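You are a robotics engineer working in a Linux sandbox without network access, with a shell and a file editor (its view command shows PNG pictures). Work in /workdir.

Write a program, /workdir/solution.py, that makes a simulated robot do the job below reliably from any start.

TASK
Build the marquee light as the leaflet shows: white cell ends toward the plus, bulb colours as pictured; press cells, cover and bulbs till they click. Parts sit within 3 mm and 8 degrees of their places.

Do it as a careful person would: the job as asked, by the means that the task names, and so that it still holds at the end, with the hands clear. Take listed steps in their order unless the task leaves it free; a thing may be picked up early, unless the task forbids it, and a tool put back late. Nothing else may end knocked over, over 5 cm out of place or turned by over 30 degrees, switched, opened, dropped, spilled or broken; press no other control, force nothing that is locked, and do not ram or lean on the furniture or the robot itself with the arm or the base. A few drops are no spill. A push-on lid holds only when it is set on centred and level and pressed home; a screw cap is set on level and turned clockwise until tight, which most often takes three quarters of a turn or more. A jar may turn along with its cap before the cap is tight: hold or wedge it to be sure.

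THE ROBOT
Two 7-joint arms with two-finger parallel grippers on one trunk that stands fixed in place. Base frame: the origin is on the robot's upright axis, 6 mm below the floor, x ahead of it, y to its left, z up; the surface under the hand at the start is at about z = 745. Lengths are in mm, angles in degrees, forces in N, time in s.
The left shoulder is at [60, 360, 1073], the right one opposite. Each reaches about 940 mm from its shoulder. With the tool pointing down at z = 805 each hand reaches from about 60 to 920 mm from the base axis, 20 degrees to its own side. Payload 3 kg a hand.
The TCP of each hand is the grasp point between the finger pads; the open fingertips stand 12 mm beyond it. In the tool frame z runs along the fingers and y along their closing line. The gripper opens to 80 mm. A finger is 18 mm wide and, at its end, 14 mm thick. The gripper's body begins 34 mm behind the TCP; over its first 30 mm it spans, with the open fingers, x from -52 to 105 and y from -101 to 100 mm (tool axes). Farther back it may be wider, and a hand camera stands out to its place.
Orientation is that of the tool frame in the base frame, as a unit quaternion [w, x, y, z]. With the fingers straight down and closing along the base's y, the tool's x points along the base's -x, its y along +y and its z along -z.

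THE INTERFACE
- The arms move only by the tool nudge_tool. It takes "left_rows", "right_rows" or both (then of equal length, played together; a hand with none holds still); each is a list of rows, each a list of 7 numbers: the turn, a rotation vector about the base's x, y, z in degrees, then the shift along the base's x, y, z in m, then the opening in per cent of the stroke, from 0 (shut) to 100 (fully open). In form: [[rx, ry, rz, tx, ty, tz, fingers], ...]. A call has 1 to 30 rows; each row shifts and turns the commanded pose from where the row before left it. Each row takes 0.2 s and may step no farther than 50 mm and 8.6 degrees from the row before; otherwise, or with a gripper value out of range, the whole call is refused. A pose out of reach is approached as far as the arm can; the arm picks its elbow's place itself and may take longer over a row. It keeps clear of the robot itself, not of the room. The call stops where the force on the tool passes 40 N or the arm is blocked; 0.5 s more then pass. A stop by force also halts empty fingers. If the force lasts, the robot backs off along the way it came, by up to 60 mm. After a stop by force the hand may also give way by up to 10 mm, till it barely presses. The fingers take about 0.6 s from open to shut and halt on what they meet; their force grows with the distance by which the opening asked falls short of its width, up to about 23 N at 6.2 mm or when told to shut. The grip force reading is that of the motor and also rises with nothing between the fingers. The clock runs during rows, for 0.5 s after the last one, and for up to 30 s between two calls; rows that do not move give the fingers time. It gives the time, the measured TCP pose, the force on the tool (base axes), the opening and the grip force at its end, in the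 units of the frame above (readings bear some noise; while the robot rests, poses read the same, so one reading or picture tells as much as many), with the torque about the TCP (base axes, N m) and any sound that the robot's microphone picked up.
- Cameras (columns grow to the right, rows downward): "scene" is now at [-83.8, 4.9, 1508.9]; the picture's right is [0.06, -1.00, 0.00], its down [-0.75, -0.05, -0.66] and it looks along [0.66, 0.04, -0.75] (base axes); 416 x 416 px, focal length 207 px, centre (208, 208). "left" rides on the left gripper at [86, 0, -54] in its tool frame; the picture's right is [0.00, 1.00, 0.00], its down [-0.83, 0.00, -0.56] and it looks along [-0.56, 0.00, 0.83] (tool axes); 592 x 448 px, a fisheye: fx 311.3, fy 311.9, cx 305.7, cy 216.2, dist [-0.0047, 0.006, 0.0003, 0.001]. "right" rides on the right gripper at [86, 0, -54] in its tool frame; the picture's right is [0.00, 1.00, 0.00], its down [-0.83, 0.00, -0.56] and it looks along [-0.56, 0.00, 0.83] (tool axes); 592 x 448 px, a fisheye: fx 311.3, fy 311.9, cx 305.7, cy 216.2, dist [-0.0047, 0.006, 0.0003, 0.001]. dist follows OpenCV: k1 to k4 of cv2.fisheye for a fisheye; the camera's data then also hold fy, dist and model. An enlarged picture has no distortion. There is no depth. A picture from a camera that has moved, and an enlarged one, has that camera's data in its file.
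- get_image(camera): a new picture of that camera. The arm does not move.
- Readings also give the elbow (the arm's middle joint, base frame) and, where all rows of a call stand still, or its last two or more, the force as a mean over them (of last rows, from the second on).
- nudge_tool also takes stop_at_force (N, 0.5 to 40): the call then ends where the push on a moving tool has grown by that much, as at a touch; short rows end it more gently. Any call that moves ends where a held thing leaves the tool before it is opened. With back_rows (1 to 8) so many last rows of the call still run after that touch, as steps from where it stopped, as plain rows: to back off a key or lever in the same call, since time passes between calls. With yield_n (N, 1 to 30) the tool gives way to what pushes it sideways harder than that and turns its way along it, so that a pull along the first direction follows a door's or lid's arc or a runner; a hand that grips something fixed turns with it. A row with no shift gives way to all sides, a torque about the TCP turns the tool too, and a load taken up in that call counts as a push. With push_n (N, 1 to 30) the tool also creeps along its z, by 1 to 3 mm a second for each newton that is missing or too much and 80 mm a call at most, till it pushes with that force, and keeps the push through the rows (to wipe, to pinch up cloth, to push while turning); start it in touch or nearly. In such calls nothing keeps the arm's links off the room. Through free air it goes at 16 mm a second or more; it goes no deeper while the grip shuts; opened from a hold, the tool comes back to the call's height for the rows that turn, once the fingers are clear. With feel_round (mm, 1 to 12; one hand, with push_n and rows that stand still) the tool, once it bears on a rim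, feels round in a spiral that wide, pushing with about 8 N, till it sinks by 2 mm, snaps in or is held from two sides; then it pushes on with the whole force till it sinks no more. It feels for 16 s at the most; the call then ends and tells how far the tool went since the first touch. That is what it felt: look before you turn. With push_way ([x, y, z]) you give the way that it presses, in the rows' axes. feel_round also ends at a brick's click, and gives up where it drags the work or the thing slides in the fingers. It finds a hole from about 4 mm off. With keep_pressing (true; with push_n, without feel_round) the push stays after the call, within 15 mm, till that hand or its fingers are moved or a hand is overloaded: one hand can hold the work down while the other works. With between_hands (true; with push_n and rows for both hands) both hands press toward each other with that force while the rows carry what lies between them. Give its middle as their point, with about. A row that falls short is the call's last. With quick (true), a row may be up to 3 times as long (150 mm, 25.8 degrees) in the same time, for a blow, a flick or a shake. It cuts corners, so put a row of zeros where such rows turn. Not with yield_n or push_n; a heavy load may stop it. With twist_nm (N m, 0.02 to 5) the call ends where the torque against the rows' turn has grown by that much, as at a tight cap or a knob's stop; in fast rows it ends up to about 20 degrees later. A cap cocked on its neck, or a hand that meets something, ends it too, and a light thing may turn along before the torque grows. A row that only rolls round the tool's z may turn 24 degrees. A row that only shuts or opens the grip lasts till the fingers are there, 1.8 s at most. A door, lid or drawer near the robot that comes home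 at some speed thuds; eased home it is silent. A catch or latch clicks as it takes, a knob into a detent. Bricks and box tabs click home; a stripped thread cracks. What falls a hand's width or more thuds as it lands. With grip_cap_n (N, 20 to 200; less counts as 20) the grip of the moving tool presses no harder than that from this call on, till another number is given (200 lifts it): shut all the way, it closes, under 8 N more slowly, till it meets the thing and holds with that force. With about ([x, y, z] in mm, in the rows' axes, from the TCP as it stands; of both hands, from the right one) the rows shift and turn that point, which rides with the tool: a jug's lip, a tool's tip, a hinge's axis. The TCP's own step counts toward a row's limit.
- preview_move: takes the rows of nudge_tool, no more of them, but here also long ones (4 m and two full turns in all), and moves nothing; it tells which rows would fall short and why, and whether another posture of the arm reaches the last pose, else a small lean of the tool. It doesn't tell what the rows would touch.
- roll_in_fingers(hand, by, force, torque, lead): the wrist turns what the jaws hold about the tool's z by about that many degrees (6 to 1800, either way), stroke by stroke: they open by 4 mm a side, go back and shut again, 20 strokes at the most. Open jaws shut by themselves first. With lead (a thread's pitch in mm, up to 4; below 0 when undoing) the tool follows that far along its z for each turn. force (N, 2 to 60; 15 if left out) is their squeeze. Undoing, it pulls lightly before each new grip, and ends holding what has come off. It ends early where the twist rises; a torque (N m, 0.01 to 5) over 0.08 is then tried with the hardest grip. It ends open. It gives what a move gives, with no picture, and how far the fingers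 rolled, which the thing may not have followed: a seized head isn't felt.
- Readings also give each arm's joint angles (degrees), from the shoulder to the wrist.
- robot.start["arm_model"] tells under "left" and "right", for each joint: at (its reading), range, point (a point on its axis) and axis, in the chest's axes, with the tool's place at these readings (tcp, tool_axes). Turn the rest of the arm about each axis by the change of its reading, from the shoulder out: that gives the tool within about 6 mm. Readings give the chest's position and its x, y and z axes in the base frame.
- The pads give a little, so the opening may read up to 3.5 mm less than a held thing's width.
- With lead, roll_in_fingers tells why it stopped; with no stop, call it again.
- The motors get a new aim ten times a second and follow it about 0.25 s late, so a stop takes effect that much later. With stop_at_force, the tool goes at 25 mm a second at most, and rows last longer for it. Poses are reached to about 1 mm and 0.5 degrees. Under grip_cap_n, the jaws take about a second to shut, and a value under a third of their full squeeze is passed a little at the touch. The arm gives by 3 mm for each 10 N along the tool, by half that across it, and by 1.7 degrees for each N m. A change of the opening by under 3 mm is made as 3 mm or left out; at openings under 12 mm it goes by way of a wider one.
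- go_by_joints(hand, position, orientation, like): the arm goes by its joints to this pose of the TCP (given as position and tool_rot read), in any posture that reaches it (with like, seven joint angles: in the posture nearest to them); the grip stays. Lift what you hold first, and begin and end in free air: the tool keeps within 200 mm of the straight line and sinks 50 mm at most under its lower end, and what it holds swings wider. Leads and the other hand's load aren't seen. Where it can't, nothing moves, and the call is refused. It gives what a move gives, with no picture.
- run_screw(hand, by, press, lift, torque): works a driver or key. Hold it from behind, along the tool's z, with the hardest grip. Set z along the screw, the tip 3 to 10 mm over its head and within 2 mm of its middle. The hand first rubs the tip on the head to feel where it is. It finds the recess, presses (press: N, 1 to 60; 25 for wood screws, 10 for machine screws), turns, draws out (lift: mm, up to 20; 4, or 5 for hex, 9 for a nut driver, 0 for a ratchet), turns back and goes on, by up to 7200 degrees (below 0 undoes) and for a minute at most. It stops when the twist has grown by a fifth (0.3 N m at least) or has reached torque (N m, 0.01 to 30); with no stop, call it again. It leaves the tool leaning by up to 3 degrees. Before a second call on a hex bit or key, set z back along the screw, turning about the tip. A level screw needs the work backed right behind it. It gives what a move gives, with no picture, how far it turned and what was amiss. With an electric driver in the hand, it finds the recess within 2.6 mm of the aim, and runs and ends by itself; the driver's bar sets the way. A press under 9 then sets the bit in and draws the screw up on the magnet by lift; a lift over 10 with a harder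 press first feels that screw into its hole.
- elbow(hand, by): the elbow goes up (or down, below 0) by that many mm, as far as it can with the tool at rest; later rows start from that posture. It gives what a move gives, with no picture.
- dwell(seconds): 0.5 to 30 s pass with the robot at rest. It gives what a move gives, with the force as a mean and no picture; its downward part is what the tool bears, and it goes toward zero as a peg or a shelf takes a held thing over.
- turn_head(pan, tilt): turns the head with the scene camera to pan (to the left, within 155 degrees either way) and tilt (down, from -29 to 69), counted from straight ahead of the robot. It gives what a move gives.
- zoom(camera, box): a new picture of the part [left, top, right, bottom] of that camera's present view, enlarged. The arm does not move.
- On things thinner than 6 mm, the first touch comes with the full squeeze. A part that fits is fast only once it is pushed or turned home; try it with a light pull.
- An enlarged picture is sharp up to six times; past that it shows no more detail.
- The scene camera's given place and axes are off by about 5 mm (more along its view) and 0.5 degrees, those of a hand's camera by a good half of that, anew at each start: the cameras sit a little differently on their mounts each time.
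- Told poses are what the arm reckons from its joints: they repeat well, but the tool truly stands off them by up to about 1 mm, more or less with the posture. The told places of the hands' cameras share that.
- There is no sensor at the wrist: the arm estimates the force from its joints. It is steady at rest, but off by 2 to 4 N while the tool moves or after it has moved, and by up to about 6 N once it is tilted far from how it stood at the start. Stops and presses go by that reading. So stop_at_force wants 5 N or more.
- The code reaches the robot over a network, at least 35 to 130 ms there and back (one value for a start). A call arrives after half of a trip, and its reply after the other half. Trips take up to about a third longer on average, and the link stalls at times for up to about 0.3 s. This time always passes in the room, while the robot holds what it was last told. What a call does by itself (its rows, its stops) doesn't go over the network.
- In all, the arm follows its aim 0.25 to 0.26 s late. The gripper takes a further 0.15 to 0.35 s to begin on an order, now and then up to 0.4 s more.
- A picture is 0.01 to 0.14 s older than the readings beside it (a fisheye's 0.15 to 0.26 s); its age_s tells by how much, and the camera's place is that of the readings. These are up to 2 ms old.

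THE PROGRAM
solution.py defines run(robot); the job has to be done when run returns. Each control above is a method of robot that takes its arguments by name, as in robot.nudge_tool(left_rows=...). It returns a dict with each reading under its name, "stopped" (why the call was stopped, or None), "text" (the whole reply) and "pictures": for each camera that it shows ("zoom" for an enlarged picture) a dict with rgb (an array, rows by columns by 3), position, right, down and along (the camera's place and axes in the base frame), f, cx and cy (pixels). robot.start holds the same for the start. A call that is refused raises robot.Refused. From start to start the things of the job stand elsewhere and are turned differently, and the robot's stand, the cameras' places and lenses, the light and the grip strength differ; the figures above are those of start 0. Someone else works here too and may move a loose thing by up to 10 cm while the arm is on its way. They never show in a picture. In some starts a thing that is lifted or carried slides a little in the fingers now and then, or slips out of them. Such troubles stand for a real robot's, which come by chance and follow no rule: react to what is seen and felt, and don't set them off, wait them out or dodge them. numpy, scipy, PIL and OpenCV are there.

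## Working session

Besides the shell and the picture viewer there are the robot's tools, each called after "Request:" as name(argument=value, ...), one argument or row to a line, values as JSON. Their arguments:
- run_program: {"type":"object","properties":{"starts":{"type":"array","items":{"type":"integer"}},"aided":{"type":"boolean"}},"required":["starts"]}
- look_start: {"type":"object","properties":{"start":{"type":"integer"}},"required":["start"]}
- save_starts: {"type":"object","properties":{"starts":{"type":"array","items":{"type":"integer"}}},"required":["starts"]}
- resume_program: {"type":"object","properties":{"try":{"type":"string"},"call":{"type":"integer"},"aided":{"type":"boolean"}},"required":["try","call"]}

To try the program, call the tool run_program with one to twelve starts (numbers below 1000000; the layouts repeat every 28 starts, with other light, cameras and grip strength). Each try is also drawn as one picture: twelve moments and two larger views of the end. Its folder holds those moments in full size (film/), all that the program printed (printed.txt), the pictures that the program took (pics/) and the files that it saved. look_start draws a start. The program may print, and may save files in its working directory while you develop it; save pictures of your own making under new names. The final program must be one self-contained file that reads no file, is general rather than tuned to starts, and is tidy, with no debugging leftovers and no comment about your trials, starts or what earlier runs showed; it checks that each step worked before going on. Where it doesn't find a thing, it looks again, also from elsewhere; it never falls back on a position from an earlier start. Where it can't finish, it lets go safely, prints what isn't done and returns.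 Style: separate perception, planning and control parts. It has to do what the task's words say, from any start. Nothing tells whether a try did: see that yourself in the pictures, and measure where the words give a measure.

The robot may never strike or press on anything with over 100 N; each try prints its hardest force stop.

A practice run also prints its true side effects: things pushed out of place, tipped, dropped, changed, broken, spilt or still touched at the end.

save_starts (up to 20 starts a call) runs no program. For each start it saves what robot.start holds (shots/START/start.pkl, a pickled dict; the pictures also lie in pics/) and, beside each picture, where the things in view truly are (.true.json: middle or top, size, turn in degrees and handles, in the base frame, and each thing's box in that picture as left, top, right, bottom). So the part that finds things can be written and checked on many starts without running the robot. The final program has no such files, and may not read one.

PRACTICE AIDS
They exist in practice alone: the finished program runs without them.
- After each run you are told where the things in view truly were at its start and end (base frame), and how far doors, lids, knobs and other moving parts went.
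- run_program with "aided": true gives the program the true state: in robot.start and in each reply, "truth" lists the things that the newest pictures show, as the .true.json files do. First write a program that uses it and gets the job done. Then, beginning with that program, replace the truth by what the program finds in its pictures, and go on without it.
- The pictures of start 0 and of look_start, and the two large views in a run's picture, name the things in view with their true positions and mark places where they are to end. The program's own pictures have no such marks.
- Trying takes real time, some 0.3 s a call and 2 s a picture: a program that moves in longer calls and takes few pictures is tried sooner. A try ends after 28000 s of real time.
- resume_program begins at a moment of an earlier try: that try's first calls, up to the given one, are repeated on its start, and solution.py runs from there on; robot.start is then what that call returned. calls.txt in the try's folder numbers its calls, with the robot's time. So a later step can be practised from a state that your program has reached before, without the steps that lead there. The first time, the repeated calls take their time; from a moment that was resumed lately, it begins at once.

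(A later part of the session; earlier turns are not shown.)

View /workdir/v/a.png

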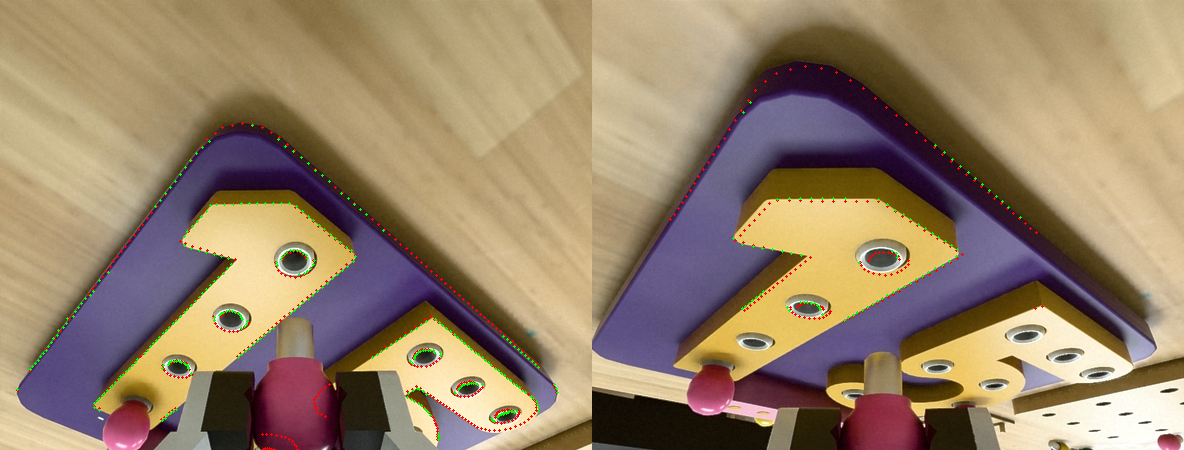

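```bash
cd /workdir && wc -l src/*.py && cat dev/build.sh && cat src/a_geometry.py src/b_models.py
```

```text
  102 src/a_geometry.py
  248 src/b_models.py
  623 src/c_perception.py
   97 src/d_kinematics.py
  368 src/e_planning.py
  160 src/f_control.py
  354 src/g_job.py
 1952 total
#!/bin/bash
cd /workdir; cat src/[a-z]_*.py > solution.py; [ "$1" = final ] || cat dev/dbg.py >> solution.py; python3 -c "import solution" && wc -l solution.py
"""Builds the marquee light: two cells, their cover, two numerals and twelve bulbs.

The file has five parts: models (geometry of the kit and of the hand), perception,
planning, control and the job itself.  Lengths are in mm, angles in degrees.
A pose is an array [x, y, z, yaw, pitch, roll]; most functions also take stacks of poses.
"""
import re
from contextlib import suppress
from copy import copy
from dataclasses import dataclass, field, replace
from functools import lru_cache
from itertools import product

import cv2
import numpy as np
from scipy import ndimage
from scipy.spatial.transform import Rotation

# ======================================================================================
# Models: geometry
# ======================================================================================

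YAW, PITCH, ROLL = 3, 4, 5
UP = np.array([0., 0., 1., 0., 0., 0.])
FINGERS_DOWN = np.diag([-1., 1., -1.])


def wrap(angle):
    return (angle + 180.) % 360. - 180.


def heading(vector):
    return np.degrees(np.arctan2(vector[..., 1], vector[..., 0]))


def direction(angle):
    return np.stack([np.cos(np.radians(angle)), np.sin(np.radians(angle))], -1)


def length(vector):
    return np.linalg.norm(vector, axis=-1)


def unit(vector):
    return vector / np.maximum(length(vector), 1e-9)[..., None]


def ramp(value, zero, one):
    return np.clip((value - zero) / (one - zero), 0, 1)


def pose_of(x, y, z, yaw=0., pitch=0.):
    return np.array([x, y, z, yaw, pitch, 0.])


def axes(pose):
    """Rotation of a pose: yaw about the upright axis, then roll about x, then pitch (x dips) about y."""
    turns = Rotation.from_euler('ZXY', pose[..., [YAW, ROLL, PITCH]].reshape(-1, 3), degrees=True)
    return turns.as_matrix().reshape(*pose.shape[:-1], 3, 3)


def angles(turn):
    """Yaw, pitch and roll of a rotation matrix."""
    return np.degrees(np.stack([np.arctan2(-turn[..., 0, 1], turn[..., 1, 1]),
                                np.arctan2(-turn[..., 2, 0], turn[..., 2, 2]),
                                np.arcsin(np.clip(turn[..., 2, 1], -1, 1))], -1))


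def level(pose):
    return pose * np.array([1., 1., 1., 1., 0., 0.])


def tool_axes(pose):
    """The fingers point down at pitch 0; a positive pitch lifts the camera's side."""
    return axes(pose) @ FINGERS_DOWN


def to_world(pose, points):
    return points @ np.swapaxes(axes(pose), -1, -2) + pose[..., None, :3]


def to_local(pose, points):
    return (points - pose[:3]) @ axes(pose)


def carried(pose, old, new):
    """Where `pose` ends when it is fixed to a frame that moves from `old` to `new`."""
    turn = axes(new) @ np.swapaxes(axes(old), -1, -2)
    offset = turn @ (pose - old)[..., :3, None]
    return np.concatenate([new[..., :3] + offset[..., 0], angles(turn @ axes(pose))], -1)


def difference(pose, other):
    return np.concatenate([(pose - other)[..., :3], wrap(pose - other)[..., 3:]], -1)


def arc(centre, radius, start=0, end=360, count=25):
    return np.asarray(centre) + radius * direction(np.linspace(start, end, count))


def at_height(points, z):
    return np.column_stack([points, np.broadcast_to(z, len(points))])


# ======================================================================================
# Models: visible edges.  Each gives points and tangents, with its paint to their left.
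# ======================================================================================

def resample(loop, spacing):
    """Evenly spaced points and their tangents along a closed polygon."""
    sides = np.roll(loop, -1, 0) - loop
    ends = np.cumsum(length(sides))
    stations = np.arange(spacing / 2, ends[-1], spacing)
    index = np.searchsorted(ends, stations)
    tangents = unit(sides)[index]
    return (loop + sides)[index] - (ends[index] - stations)[:, None] * tangents, tangents


def faces_eye(points, tangents, eye):
    return ((eye - points) * np.cross(tangents, UP[:3])).sum(1) > 0


class Prism:
    """Silhouette of an upright prism over a counter-clockwise outline."""

    def __init__(self, paint, outline, foot, top, spacing):
        self.paint, self.foot, self.top = paint, foot, top
        self.points, self.tangents = resample(at_height(outline, 0), spacing)

    def edges(self, eye):
        heights = np.where(faces_eye(self.points, self.tangents, eye), self.foot, self.top)
        yield self.paint, at_height(self.points[:, :2], heights), self.tangents


class Rims:
    """Level circles at which a top face ends; a negative radius is a hole."""

    def __init__(self, paint, centres, radius, height, whole=False):
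        angles = np.arange(0, 360, 15)
        self.paint, self.whole = paint, whole
        self.points = at_height(np.vstack([c + abs(radius) * direction(angles) for c in centres]), height)
        self.tangents = at_height(np.tile(np.sign(radius) * direction(angles + 90), (len(centres), 1)), 0)

    def edges(self, eye):
        sharp = self.whole | ~faces_eye(self.points, self.tangents, eye)
        yield self.paint, self.points[sharp], self.tangents[sharp]


class Turned:
    """Silhouette of convex sections round the x axis, each a paint and a list of (x, radius)."""

    def __init__(self, *sections):
        ring = direction(np.arange(0, 360, 7.5))
        self.sections = [(paint, np.array([[x, *(r * d)] for x, r in profile for d in ring]))
                         for paint, profile in sections]

    def edges(self, eye):
        ahead = unit(-eye)
        right = unit(np.cross(ahead, [.1, 1, .2]))
        frame = np.array([right, np.cross(right, ahead), ahead]).T

        def flat(points):
            rays = (points - eye) @ frame
            return (length(eye) * rays[:, :2] / rays[:, 2:]).astype(np.float32)

        hulls = [cloud[cv2.convexHull(flat(cloud), returnPoints=False).ravel()] for _, cloud in self.sections]
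        for (paint, _), hull in zip(self.sections, hulls):
            points, tangents = resample(hull, 1.2)
            others = [flat(other) for other in hulls if other is not hull]
            outside = [all(cv2.pointPolygonTest(other, spot.tolist(), True) < -.3 for other in others)
                       for spot in flat(points)]
            if paint:
                yield paint, points[outside], tangents[outside]


class Band:
    """The visible half of a circle round the x axis, with the paint on its -x side."""

    def __init__(self, paint, x, radius):
        self.paint = paint
        self.normals = np.insert(direction(np.arange(0, 360, 7.5)), 0, 0, 1)
        self.points = radius * self.normals + [x, 0, 0]

    def edges(self, eye):
        front = (unit(eye - self.points) * self.normals).sum(1) > .25
        yield self.paint, self.points[front], np.cross(self.normals[front], [1, 0, 0])


# ======================================================================================
# Models: the kit
# ======================================================================================

def rectangle(half_x, half_y, corner=0., centre=(0, 0)):
    quarters = zip([(1, 1), (-1, 1), (-1, -1), (1, -1)], range(0, 360, 90))
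    return np.vstack([arc(centre + np.multiply(sign, [half_x - corner, half_y - corner]), corner,
                          start, start + 90, 5 if corner else 1) for sign, start in quarters])


def block(centre, half_x, half_y, top, corner=0., bevel=0.):
    """An obstacle that stands up to `top`, with rounded upright corners and top edges."""
    return [*centre, half_x, half_y, top, corner, bevel]


@dataclass(eq=False)
class Kind:
    name: str
    count: int
    patches: list           # (paint, outline, holes) as seen from above
    top: float              # height over the origin at which those patches seem to lie
    edges: list
    blocks: list
    rest: float = 0.        # height of the origin over what the thing lies on
    symmetry: int = 360
    depth: float = 0.       # how far it sinks into its seat
    catch: float = 0.       # height over the seat from which it has to be pressed till it clicks

    def __post_init__(self):
        self.outline = np.vstack([outline for _, outline, _ in self.patches])
        self.blocks = np.array(self.blocks, float)
        self.size = length(np.abs(self.blocks[:, :2]) + self.blocks[:, 2:4]).max()
        self.paint = self.patches[0][0]
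        self.middle = at_height([self.patches[0][1].mean(0)], self.top)


@dataclass(eq=False)
class Thing:
    kind: Kind
    pose: np.ndarray
    seat: np.ndarray = None                         # its place in the board's frame, once fitted
    home: bool = False                              # whether it has clicked there
    failed: list = field(default_factory=list)      # tool poses at which taking it went wrong

    @property
    def standing(self):
        return self.pose[PITCH] > 60


SOCKET_COLOURS = {
    (-72, 86): 'pink', (-72, 43): 'yellow', (-72, -1): 'teal', (-72, -44): 'pink',
    (14, 86): 'pink', (51, 86): 'teal', (88, 86): 'yellow', (15, 34): 'yellow',
    (62.2, 36.9): 'teal', (85, -2.6): 'pink', (59.5, -40.4): 'yellow', (13.2, -33): 'teal'}
SOCKETS = np.array(list(SOCKET_COLOURS))
BOARD_TOP, SOCKET_TOP, CLIP_TOP, CLIP_Y = 16., 30., 27., -90.2
GLOBE_RADIUS, LYING_PITCH, GLOBE_OVER_HOLE = 11., 16., 12.
ONE_MIDDLE, FIVE_MIDDLE = np.array([-72., 21.]), np.array([42., -1.])
ONE_OUTLINE = np.array([(-90, -62), (-54, -62), (-54, 104), (-90, 104), (-112, 85), (-112, 62), (-90, 70)])
FIVE_OUTLINE = np.vstack([
    arc((88, 86), 18, -90, 90), [(-4, 104)], arc((14, 34), 18, 180, 308), arc(FIVE_MIDDLE, 25, 128, -132),
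    arc((13.2, -33), 18, 48, 228), arc(FIVE_MIDDLE, 61, -132, 99.4, 40), [(32, 68)]])
RACK_HOLES = 47. * np.array(list(product((-1.5, -.5, .5, 1.5), (-1, 0, 1))))
CRADLE_POSTS = np.array(list(product((-30, -11.7, 11.7, 30), (-18, 18))))
GLOBE_PROFILE = [(-11.1, 0), (-10.8, 2.8), (-9.5, 6.6), (-7.5, 8.9), (-4, 10.7), (0, 11.1), (3, 10.9), (6, 10), (10, 7.6)]


def numeral(name, outline, sockets, middle):
    outline, holes = outline - middle, sockets - middle
    border, along = resample(outline, 7)
    inset = border + 5 * along[:, ::-1] * [-1, 1]
    return Kind(name, 1, [('gold', outline, [arc(hole, 7) for hole in holes])], 8,
                [Prism('glossy gold', outline, .5, 12, 2.5), Rims('bright', holes, -8.6, 12, whole=True)],
                [block(c, 5.5, 5.5, 12, 5.5) for c in inset] + [block(c, 18, 18, 12, 18) for c in holes],
                depth=SOCKET_TOP - BOARD_TOP)


def numeral_face(kind, place=(0, 0, 0)):
    """The outline of a numeral's top, which shows better on the dark board than its foot does."""
    return Prism('glossy gold', kind.outline + place[:2], place[2] + 12, place[2] + 12, 3)


def bulb(colour):
    body = Turned((colour, GLOBE_PROFILE), (colour, [(9, 7.2), (12.2, 7.2)]), (None, [(12, 4.5), (24, 4.5)]))
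    return Kind(f'{colour} bulb', 4, [(colour, arc((0, 0), 11.3), [])], 0, [body],
                [block((0, 0), 11, 11, 11, 11, 11), block((14, 0), 11, 5.5, 2, 3, 3)],
                rest=GLOBE_RADIUS, symmetry=1, depth=12, catch=2)


def socket_rims(sockets):
    return [Rims('bright', sockets, 7.9, SOCKET_TOP - .6), Rims('bright', sockets, -5.1, SOCKET_TOP - .4)]


BOARD = Kind('board', 1, [('purple', rectangle(126, 114, 20), [arc(s, 8) for s in SOCKETS])], BOARD_TOP,
             [Prism('purple', rectangle(126, 114, 20), 4, BOARD_TOP - .4, 4), *socket_rims(SOCKETS)],
             [block((0, 0), 126, 114, BOARD_TOP, 20), *(block(s, 8, 8, SOCKET_TOP, 8) for s in SOCKETS),
              *(block((x, CLIP_Y), half, 10.5, CLIP_TOP) for x, half in ((-50, 8), (0, 16), (50, 8)))])
ONE = numeral('numeral one', ONE_OUTLINE, SOCKETS[:4], ONE_MIDDLE)
FIVE = numeral('numeral five', FIVE_OUTLINE, SOCKETS[4:], FIVE_MIDDLE)
COVER = Kind('cover', 1, [('pink', rectangle(61.8, 14.7), [])], 10,
             [Prism('pink', rectangle(61.7, 14.6), .3, 19.2, 2),
              Rims('gold', [(x, 0) for x in range(-40, 41, 20)], 4.2, 19.3, whole=True)],
             [block((0, 0), 61.8, 14.7, 19)], symmetry=180, depth=CLIP_TOP - BOARD_TOP, catch=3)
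CELL = Kind('cell', 2, [('teal', rectangle(17, 7, centre=(-8, 0)), []), ('grey', rectangle(6.5, 7, centre=(16.5, 0)), [])], 0,
            [Turned(('teal', [(-24.7, 6.8), (9, 6.8)]), ('grey', [(9, 7), (23.3, 7)])), Band('teal', 9, 7)],
            [block((0, 0), 25, 7, 7, 4, 4)], rest=7, depth=CLIP_TOP - BOARD_TOP, catch=6)
BULBS = [bulb(colour) for colour in ('pink', 'yellow', 'teal')]
RACK = Kind('rack', 1, [('shade', rectangle(96, 73, 6), [rectangle(95.5, 72.5, 6)]),
                        *(('shade', arc(hole, 5.5), []) for hole in RACK_HOLES)], 14,
            [Rims('bright', RACK_HOLES, -5.5, 14, whole=True)], [block((0, 0), 95, 72, 14, 6)], symmetry=180)
CRADLE = Kind('cradle', 1, [('shade', rectangle(37.5, 37.5), [rectangle(34.5, 34.5)]),
                            *(('shade', rectangle(32, 4.5, centre=(0, y)), []) for y in (-18, 18))], 5, [],
              [block((0, 0), 36, 36, 4), *(block((0, y), 32, 2.5, 7) for y in (-18, 18)),
               *(block(post, 2, 2.5, 14) for post in CRADLE_POSTS)], symmetry=180)
PARTS, HOLDERS = [FIVE, ONE, COVER, CELL, *BULBS], [RACK, CRADLE]

# The leaflet's steps: each kind of part with its seats, as poses in the board's frame.
STEPS = [
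    (CELL, [pose_of(x, CLIP_Y, BOARD_TOP + CELL.rest) for x in (-28.9, 28.9)]),
    (COVER, [pose_of(0, CLIP_Y, BOARD_TOP)]),
    (FIVE, [pose_of(*FIVE_MIDDLE, BOARD_TOP)]),
    (ONE, [pose_of(*ONE_MIDDLE, BOARD_TOP)]),
    *((kind, [pose_of(*socket, SOCKET_TOP + GLOBE_OVER_HOLE, pitch=90)
              for socket, colour in SOCKET_COLOURS.items() if colour == kind.paint]) for kind in BULBS)]


# ======================================================================================
# Models: the hand, in the tool frame
# ======================================================================================

FULL_OPENING, FINGER_HALF_WIDTH, FINGERTIP = 80., 8.7, 12.
CAMERA_PLACE = np.array([86., 0., -54.])
CAMERA_AXES = np.array([(0, 1, 0), (-.827, 0, -.562), (-.562, 0, .827)]).T
# Side view of one finger as (distance outward from its pad, z).
FINGER_PROFILE = np.array([(-1, 12), (13, 12), (16, -7), (37, -28), (44, -45), (14, -45), (16, -26), (-1, -8)])
PAD_EDGES = np.array([[(8.7, 2, 9.3), (8.7, 7, 9.3)], [(8.7, 9.55, 7), (8.7, 9.55, -4)],
                      [(7, 8.35, -5.7), (-7, 8.35, -5.7)], [(-8.65, 7, -5.7), (-8.65, 2, -5.7)]])


@lru_cache(maxsize=None)
def hand_points():
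    """Points on the shut hand, and how each moves as it opens."""
    outline = [(0, 12), (4.5, 12), (9, 12), (14, 12), (14, 7), (14.5, 2), (15.5, -3), (16, -7), (22, -14), (30, -21),
               (37, -28), (0, 5), (0, -3), (-3, 9)]
    fingers = [(x, side * y, z, side / 2) for side in (-1, 1) for y, z in outline
               for x in np.linspace(-FINGER_HALF_WIDTH, FINGER_HALF_WIDTH, 4)]
    slabs = [(102, [(-31, -50), (-20, -37), (0, -37), (20, -37), (31, -50)]),
             (15, [(-40, -48), (-52, -48), (-52, -62), (-52, -76), (-52, -89)]),
             (12, [(70, -56), (83, -51), (95, -48.5), (101, -57), (107.5, -66.5), (100, -80)])]
    body = [(x, y, z, 0) for half, corners in slabs for x, z in corners for y in np.linspace(-half, half, 2 + half // 7)]
    flange = [(*spot, z, 0) for radius, z in ((45, -100), (55, -140), (65, -180)) for spot in arc((0, 0), radius, 0, 330, 12)]
    points = np.array(fingers + body + flange)
    return points[:, :3], np.outer(points[:, 3], [0, 1, 0])


def finger_edges(width):
    """Sharp edges of the open pads as (points, tangents), the lighter side to their left."""
    points, tangents = [], []
    for side, ends in product((-1, 1), PAD_EDGES):
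        start, end = (ends + [0, width / 2, 0]) * [1, side, 1]
        points += list(np.linspace(start, end, 10))
        tangents += [side * unit(end - start)] * 10
    return np.array(points), np.array(tangents)
```

```bash
cd /workdir && sed -n 1,420p src/c_perception.py
```

```text
# ======================================================================================
# Perception: pictures
# ======================================================================================

WOOD_CHROMA = (.18, -.35)


def chroma(rgb, dark=8.):
    """Log ratios of red and of blue to green; they fade out at levels under `dark`."""
    red, green, blue = np.moveaxis(np.log(rgb + np.float32(dark)), -1, 0)
    return red - green, blue - green


def paint_share(rgb, paint):
    """How much each pixel looks like a paint, from 0 to 1; 'bright' is its log brightness."""
    if paint == 'bright':
        return np.log(rgb[..., 1] + 8.)
    if paint == 'shade':
        red = np.ascontiguousarray(rgb[..., 0])
        around = cv2.medianBlur(red, 15)
        return ramp(np.log((around + 8.) / (red + 8.)), .04, .3) * (around > 70)
    a, b = chroma(rgb)
    if paint == 'glossy gold':      # as pale as wood where it mirrors a lamp
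        return np.maximum(paint_share(rgb, 'gold'), .4 * ramp(b, -.1, -.25))
    if paint in ('gold', 'yellow'):
        return ramp(b, -.6, -.9) * ramp(chroma(rgb, 40.)[1], -.35, -.6) * ramp(a, .55, .4)
    if paint == 'purple':
        return ramp(b, -.05, .25) * ramp(b - .5 * a, -.05, .1) * ramp(a, -.1, .1)
    if paint == 'pink':
        return ramp(a + b, .05, .35) * ramp(a - b, 0, .12)
    if paint == 'teal':
        return ramp(a, -.05, -.4)
    return ramp(np.hypot(a, b), .28, .17)


class View:
    """One enlarged picture of a hand camera, with where the camera and the hand stood."""

    def __init__(self, picture, tcp, tool, width, mount, gains):
        self.rgb = picture['rgb']
        self.smooth = cv2.GaussianBlur(np.minimum(self.rgb * np.float32(gains), 255), (0, 0), .8)
        self.focal = picture['f']
        self.centre = np.array([picture['cx'], picture['cy']]) - .5
        self.told_eye = np.array(picture['position'])
        self.told_axes = np.array([picture[name] for name in ('right', 'down', 'along')]).T
        self.tcp, self.tool, self.width = tcp, tool, width
        self.correct(mount)
        self.range = np.inf
        self.clear = np.zeros(self.rgb.shape[:2], bool)
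        self.clear[4:-4, 4:-4] = True
        self._hide_hand()

    def correct(self, mount):
        """Applies the camera's mounting error: a shift and a rotation vector in the tool frame."""
        self.eye = self.told_eye + self.tool @ mount[:3]
        self.axes = Rotation.from_rotvec(self.tool @ mount[3:], degrees=True).as_matrix() @ self.told_axes

    def project(self, points):
        rays = (points - self.eye) @ self.axes
        return self.centre + self.focal * rays[..., :2] / np.maximum(rays[..., 2:], 1)

    def scale(self, points):
        """Pixels per mm at these points."""
        return self.focal / np.maximum((points - self.eye) @ self.axes[:, 2], 1)

    def slide(self, point, z):
        """The point at height z that shows where `point` shows."""
        return self.eye + (point - self.eye) * (z - self.eye[2]) / (point[2] - self.eye[2])

    def frames(self, points):
        return np.abs(self.project(points) - len(self.rgb) / 2).max(-1) < len(self.rgb) / 2 - 5

    def sees(self, points):
        u, v = np.moveaxis(np.clip(self.project(points), 0, len(self.rgb) - 1).astype(int), -1, 0)
        return self.clear[v, u] & (length(points - self.eye) < self.range)

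    def colours(self, pixels):
        grid = np.float32(pixels).reshape(-1, pixels.shape[-2], 2)
        found = cv2.remap(self.smooth, grid, None, cv2.INTER_LINEAR, borderMode=cv2.BORDER_REPLICATE)
        return found.reshape(*pixels.shape[:-1], 3)

    def share(self, points, paint):
        return paint_share(self.colours(self.project(points)), paint)

    def hide(self, points):
        """Leaves what lies behind the hull of these points out of all measurements."""
        cv2.fillConvexPoly(self.clear.view(np.uint8), cv2.convexHull(np.int32(self.project(points))), 0)

    def hide_thing(self, kind, pose):
        for x, y, half_x, half_y, top, corner, _ in kind.blocks:
            outline = rectangle(half_x + 1, half_y + 1, corner, (x, y))
            self.hide(to_world(pose, np.vstack([at_height(outline, z) for z in (-kind.rest, top)])))

    def pad_edges(self):
        points, tangents = finger_edges(self.width)
        return self.tcp + points @ self.tool.T, tangents @ self.tool.T

    def _hide_hand(self):
        pieces = [list(product((-20, 21), (-102, 102), (-36, -70)))]
        for side, corners in product((-1, 1), ([0, 1, 2, 7], [2, 3, 6, 7], [3, 4, 5, 6])):
            pieces.append([(x, side * (self.width / 2 + y), z) for y, z in FINGER_PROFILE[corners] for x in (-10, 10)])
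        for piece in pieces:
            self.hide(self.tcp + np.array(piece) @ self.tool.T)


# ======================================================================================
# Perception: measuring a thing by its edges
# ======================================================================================

@dataclass
class Match:
    """Model points with the picture edges that were found for them."""
    view: View
    points: np.ndarray
    pixels: np.ndarray
    normals: np.ndarray
    scale: np.ndarray
    sought: int

    def misses(self, world):
        return ((self.pixels - self.view.project(world)) * self.normals).sum(1) / self.scale


def paint_ends(profiles, paint):
    """How sharply a paint gives way to another colour along each row of samples."""
    def slope(values):
        return 7.5 * ndimage.gaussian_filter1d(values, 3, axis=1, order=1)

    if paint == 'bright':
        return -slope(paint_share(profiles, paint))
    a, b = chroma(profiles, 20.)
    change = length(slope(np.dstack([2 * a, b, .3 * np.log(profiles.sum(2) + 60)])))
    return change * np.roll(paint_share(profiles, paint), 6, axis=1)


def match_edges(view, paint, points, world, tangents, reach, on_hand=False):
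    """Looks across each edge, up to `reach` mm either way, for where the paint ends."""
    visible = view.frames(world) if on_hand else view.sees(world)
    if visible.sum() < 3:
        return None
    points, world, tangents = points[visible], world[visible], tangents[visible]
    pixels, scale = view.project(world), view.scale(world)
    normals = unit(view.project(world + .1 * tangents) - pixels)[:, ::-1] * [-1, 1]
    span = np.maximum(reach * scale, 2.5)[:, None]
    offsets = np.arange(-np.ceil(span.max()) - 6, np.ceil(span.max()) + 6.1, .5)
    profile = view.colours(pixels[:, None] + offsets[:, None] * normals[:, None])
    drop = paint_ends(profile, paint)
    response = np.maximum(drop, 0) * np.exp(-.5 * (offsets / span) ** 2)
    if reach <= 1:
        response = ramp(drop, .05, .3) * length(ndimage.gaussian_filter1d(profile, 1.2, axis=1, order=1))
    best = np.clip((response * (np.abs(offsets) <= span)).argmax(1), 1, len(offsets) - 2)
    rows = np.arange(len(best))
    before, peak, after = (response[rows, best + k] for k in (-1, 0, 1))
    found = (drop[rows, best] > .12) & (peak >= np.maximum(before, after))
    shift = offsets[best] + .25 * (after - before) / np.maximum(2 * peak - before - after, 1e-6)
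    pixels = pixels + shift[:, None] * normals
    return Match(view, points[found], pixels[found], normals[found], scale[found], len(found))


def match_thing(edges, pose, views, reach):
    matches = [match_edges(view, paint, points, to_world(pose, points), tangents @ axes(pose).T, reach)
               for view in views for shape in edges
               for paint, points, tangents in shape.edges(to_local(pose, view.eye))]
    return [match for match in matches if match]


def solve(misses, values, spread, tolerance):
    """Robust least squares; `spread` is how far each value is expected to lie from zero."""
    for _ in range(4):
        error = misses(values)
        slope = np.array([misses(values + .01 * step) - error for step in np.eye(len(values))]) / .01
        weighted = slope / (tolerance ** 2 + error ** 2) / 4 / (1 + (error / tolerance / 3) ** 2)
        values = values - np.linalg.solve(weighted @ slope.T + np.diag(spread ** -2.),
                                          weighted @ error + values / spread ** 2)
    return values


def measure(edges, guess, views, spread, reaches=(5, 2.5, 1, .6)):
    """The pose that lays the edges onto the pictures, and the share of them that was found there.

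    A last unknown takes up how much blur makes all outlines seem too wide or too narrow.
    """
    change, spread = np.zeros(7), np.maximum([*spread, min(.2, .7 / views[0].scale(guess[:3]))], .01)

    def misses(values):
        turn, place = axes(guess + values[:6]), guess[:3] + values[:3]
        return np.hstack([m.misses(m.points @ turn.T + place) for m in matches]) - values[6]

    for reach in reaches:
        matches = match_thing(edges, guess + change[:6], views, reach)
        if not matches:
            return guess, 0.
        change = solve(misses, change, spread, max(reach / 3, .2))
    close = np.abs(misses(change)) < np.maximum(.5, 1.2 / np.hstack([m.scale for m in matches]))
    worth = np.hstack([np.full(len(m.points), min(1, 30 / m.sought)) for m in matches])
    return guess + change[:6], close @ worth / max(sum(min(m.sought, 30) for m in matches), 20)


def camera_shift(view):
    """The shift of a hand's camera that lays the pads' edges best onto its picture."""
    points, tangents = view.pad_edges()
    outward = .6 * unit(np.cross(view.eye - points, tangents))
    across = np.arange(-7, 7.1, .5)
    shifts = np.array(list(product(across, across, np.arange(-12, 12.1, 1.5)))) @ view.axes.T
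    light, dark = (view.share(points + side * outward - shifts[:, None], 'bright') for side in (1, -1))
    return shifts[np.clip(light - dark, 0, .8).sum(1).argmax()] @ view.tool


def colour_gains(views, board):
    """Gains that even out a camera's colour cast, from the wood of the table round the board."""
    ring = to_world(board, at_height(np.vstack([resample(rectangle(126 + gap, 114 + gap), 6)[0] for gap in (20, 35, 50)]), 0))
    a, b = chroma(np.vstack([view.colours(view.project(ring))[view.sees(ring)] for view in views]))
    return np.exp(np.clip([WOOD_CHROMA[0] - np.median(a), 0, WOOD_CHROMA[1] - np.median(b)], -.2, .2))


def calibrate(views, board):
    """A hand camera's mounting error and the board's pose, from pictures of it and of the pads.

    The first view has to show both pads.
    """
    change, spread = np.zeros(11), np.array([4, 4, 4, .5, .5, .5, 10, 10, 10, 5, .2])
    change[:3] = camera_shift(views[0])

    def misses(values):
        for view in views:
            view.correct(values[:6])
        pose = board + [*values[6:10], 0, 0]
        return np.hstack([(m.misses(to_world(pose, m.points)) - values[10]) / 2 for m in on_board]
                         + [m.misses(m.points) for m in on_pads if m])

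    for reach in (10, 6, 3, 1, 1, .6):
        on_pads = []
        for view in views:
            view.correct(change[:6])
            points, tangents = view.pad_edges()
            on_pads.append(match_edges(view, 'bright', points, points, tangents, 1, on_hand=True))
        on_board = match_thing(BOARD.edges[:1 if reach > 5 else None], board + [*change[6:10], 0, 0], views, reach)
        change = solve(misses, change, spread, max(reach / 3, .2))
    return change[:6], board + [*change[6:10], 0, 0]


# ======================================================================================
# Perception: finding things
# ======================================================================================

USUAL_TABLE = 745.
CELL_SIZE = 1.5
LEAFLET_LEAN = .4
LEAST_SUPPORT = .5
USUAL_SLIP = np.array([.6, .6, 1.2])      # along the tool's axes
LEAST_SCORE = {BOARD: .4, RACK: .36, CRADLE: .12}


def board_in_scene(picture):
    """Roughly where the head's camera sees the board, or None."""
    a, b = chroma(picture['rgb'])
    _, _, stats, centres = cv2.connectedComponentsWithStats(np.uint8((b > .25) & (b > a) & (a > .1)))
    frame = np.array([picture[name] for name in ('right', 'down', 'along')])
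    rays = at_height((centres[1:] - [picture['cx'], picture['cy']]) / picture['f'], 1) @ frame
    places = picture['position'] + rays * (USUAL_TABLE + BOARD_TOP - picture['position'][2]) / rays[:, 2:]
    areas = stats[1:, cv2.CC_STAT_AREA] * (rays[:, 2] < 0) * (length(places[:, :2]) < 1100)
    return places[areas.argmax()] if areas.max(initial=0) > 400 else None


@lru_cache(maxsize=None)
def stencils(kind, yaw):
    """For each paint of a kind, weights that reward it on the thing and punish it around."""
    slack = 3 * (kind in (FIVE, ONE, COVER))      # their sides show in a slanting view
    half = int(length(kind.outline).max() / CELL_SIZE) + slack + 6
    turn = axes(pose_of(0, 0, 0, yaw))[:2, :2]
    inside = {}
    for paint, outline, holes in kind.patches:
        loops = [np.int32(16 * (half + loop @ turn.T / CELL_SIZE)) for loop in (outline, *holes)]
        cv2.fillPoly(inside.setdefault(paint, np.zeros((2 * half + 1,) * 2, np.uint8)), loops, 1, shift=4)
    area = sum(int(mask.sum()) for mask in inside.values())
    weights = {}
    for paint, mask in inside.items():
        outside = ndimage.distance_transform_edt(mask == 0) - slack
        around = (outside > 0) & (outside < 4.1)
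        weights[paint] = np.float32(mask - around * (mask.sum() / around.sum())) / area
    return weights


class TopView:
    """The pictures laid out on a level plane, as if seen from straight above."""

    def __init__(self, views, low, high, z):
        self.views, self.low, self.z = views, np.array(low, float), z
        xs, ys = (np.arange(a, b, CELL_SIZE) for a, b in zip(low, high))
        self.points = points = np.dstack([*np.meshgrid(xs, ys), np.full((len(ys), len(xs)), z)])
        steepness = np.array([view.sees(points) * unit(view.eye - points)[..., 2] for view in views])
        self.source, self.seen = steepness.argmax(0), steepness.max(0) > 0
        self.rgb = np.zeros(points.shape, np.uint8)
        for index, view in enumerate(views):
            self.rgb[self.source == index] = view.colours(view.project(points))[self.source == index]
        self.unexplained = self.seen.astype(np.uint8)

    def cells(self, points):
        return np.int32(np.round((points[..., :2] - self.low) / CELL_SIZE))

    def shows(self, thing):
        columns, rows = self.cells(to_world(thing.pose, at_height(thing.kind.outline, 0))).T
        return ndimage.map_coordinates(self.seen.view(np.uint8), [rows, columns], order=0).mean() > .8

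    def explain(self, thing, margin=4):
        """Takes a thing out of the further search."""
        outlines = [outline for _, outline, _ in thing.kind.patches]
        for outline in [rectangle(*thing.kind.blocks[0, 2:4])] if thing.kind in HOLDERS else outlines:
            loop = [self.cells(to_world(level(thing.pose), at_height(outline, 0)))]
            cv2.fillPoly(self.unexplained, loop, 0)
            cv2.polylines(self.unexplained, loop, True, 0, int(2 * margin / CELL_SIZE))

    def sightings(self, kind):
        """Yields places that look like this kind, best first, as (pose, view)."""
        shares = {paint: np.float32(paint_share(self.rgb, paint) * self.unexplained) for paint in stencils(kind, 0)}
        if shares[kind.paint].sum() < .4 * (stencils(kind, 0)[kind.paint] > 0).sum() and kind is not CRADLE:
            return
        best, yaws = np.zeros(self.seen.shape, np.float32), np.zeros(self.seen.shape)
        for yaw in range(0, kind.symmetry, 3 if kind.size > 50 else 10):
            score = sum(cv2.filter2D(shares[paint], -1, weights, borderType=cv2.BORDER_CONSTANT)
                        for paint, weights in stencils(kind, yaw).items())
            yaws[score > best] = yaw
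            best = np.maximum(best, score)
        for _ in range(kind.count + 3):
            _, score, _, (column, row) = cv2.minMaxLoc(best)
            if score < LEAST_SCORE.get(kind, .42):
                return
            self.score = score
            place = self.low + CELL_SIZE * np.array([column, row])
            yield pose_of(*place, self.z, yaws[row, column]), self.views[self.source[row, column]]
            cv2.circle(best, (column, row), int(.7 * kind.size / CELL_SIZE), 0, -1)

    def tall_things(self):
        """Cells that show neither wood, nor floor, nor a known thing: the leaflet, a cup, walls."""
        foreign = (paint_share(self.rgb, 'grey') > .8) | (paint_share(self.rgb, 'pink') > .5)
        foreign &= (self.rgb[..., 0] > 70) & (self.unexplained > 0)
        closed = cv2.morphologyEx(foreign.astype(np.uint8), cv2.MORPH_CLOSE, np.ones((5, 5)))
        cores = cv2.morphologyEx(closed, cv2.MORPH_OPEN, np.ones((11, 11)))
        return ndimage.binary_propagation(cores, mask=cv2.morphologyEx(closed, cv2.MORPH_OPEN, np.ones((3, 3))))


def find_board(views, near):
    """The board's pose, if it shows within some 150 mm of a point on its top; else None."""
    top = TopView(views, near[:2] - 320, near[:2] + 320, near[2])
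    for pose, view in top.sightings(BOARD):
        return measure(BOARD.edges[:1], pose - BOARD_TOP * UP, [view], (5, 5, .3, 3, 0, 0), (10, 6, 3))[0]
    return None


def best_fit(fits):
    return max(fits, key=lambda fit: fit[1])


def look_alikes(kind, pose):
    """The pose, and for the numeral one also that with its flag at the other end."""
    return [pose, pose + pose_of(0, 0, 0, 180)] if kind is ONE else [pose]


def measure_in_hand(kind, guess, view):
    """The pose of a held part, which may have slid or swung a little since it was gripped.

    A bulb's distance from the camera and its tilt toward it hardly show, so they are taken as most likely.
    """
    swing = 0 if kind in BULBS else 4
    pose, support = measure(kind.edges, guess, [view], (1.5, 1.5, 1.5, 3, swing, 3), (5, 4, 2.5, 1.5, 1, .5))
    if kind in BULBS:
        ray = unit(pose[:3] - view.eye)
        along, error = np.array([ray, (pose - guess)[:3]]) @ view.tool / USUAL_SLIP
        pose[:3] -= ray * (along @ error) / (along @ along)
    return pose, support


def white_end_shows(pose, view):
    """Whether a cell's white end is at the side of its coloured part where the pose has it."""
    spots = np.array([[(x + along, 0, 3) for along in range(-3, 4)] for x in (16, -32)])
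    tint = np.hypot(*chroma(view.colours(view.project(to_world(pose, spots))))).mean(1)
    return tint[0] < tint[1]


NECK_SPOTS = np.array([(x, *(r * d)) for x, r in ((9.5, 6.5), (11.5, 6), (11.5, 3))
                       for d in direction(np.arange(0, 360, 30))])
STEM_SPOTS = np.array([(x, *(2.5 * d)) for x in range(15, 24, 2) for d in direction(np.arange(0, 360, 60))])


def stem_evidence(kind, poses, view):
    """How well a picture shows a bulb's neck, and a stem that is less yellow than wood, at each pose."""
    neck, stem = to_world(poses, NECK_SPOTS), to_world(poses, STEM_SPOTS)
    tint = np.hypot(*chroma(view.colours(view.project(stem))))
    total = 0
    for spots, likeness in ((neck, view.share(neck, kind.paint) - .5), (stem, 2 - 2.2 * ramp(tint, 0, np.median(tint)))):
        beside_globe = length(np.cross(unit(spots - view.eye), poses[:, None, :3] - view.eye)) > GLOBE_RADIUS + .4
        total = total + (likeness * beside_globe * view.sees(spots)).mean(1)
    return total


class DistanceMap:
    """How far each place on the table lies from the nearest cell that isn't free."""

    def __init__(self, free, origin):
        self.distances = CELL_SIZE * np.minimum(cv2.distanceTransform(np.uint8(free), cv2.DIST_L2, 5), 1000)
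        self.origin = origin

    def at(self, points):
        cells = (points[..., 1::-1] - self.origin[::-1]).reshape(-1, 2).T / CELL_SIZE
        return ndimage.map_coordinates(self.distances, cells, order=1, mode='nearest').reshape(points.shape[:-1])


class World:
    """What is known of the table and the things on it."""

    def __init__(self, board):
        self.board = Thing(BOARD, board)
        self.table = board[2]
        self.things = [self.board]
        self.room = self.leaflet = DistanceMap(np.ones((2, 2)), np.zeros(2))
        self.lean = np.zeros(2)
        self.area = None
        self.daring = 0
```

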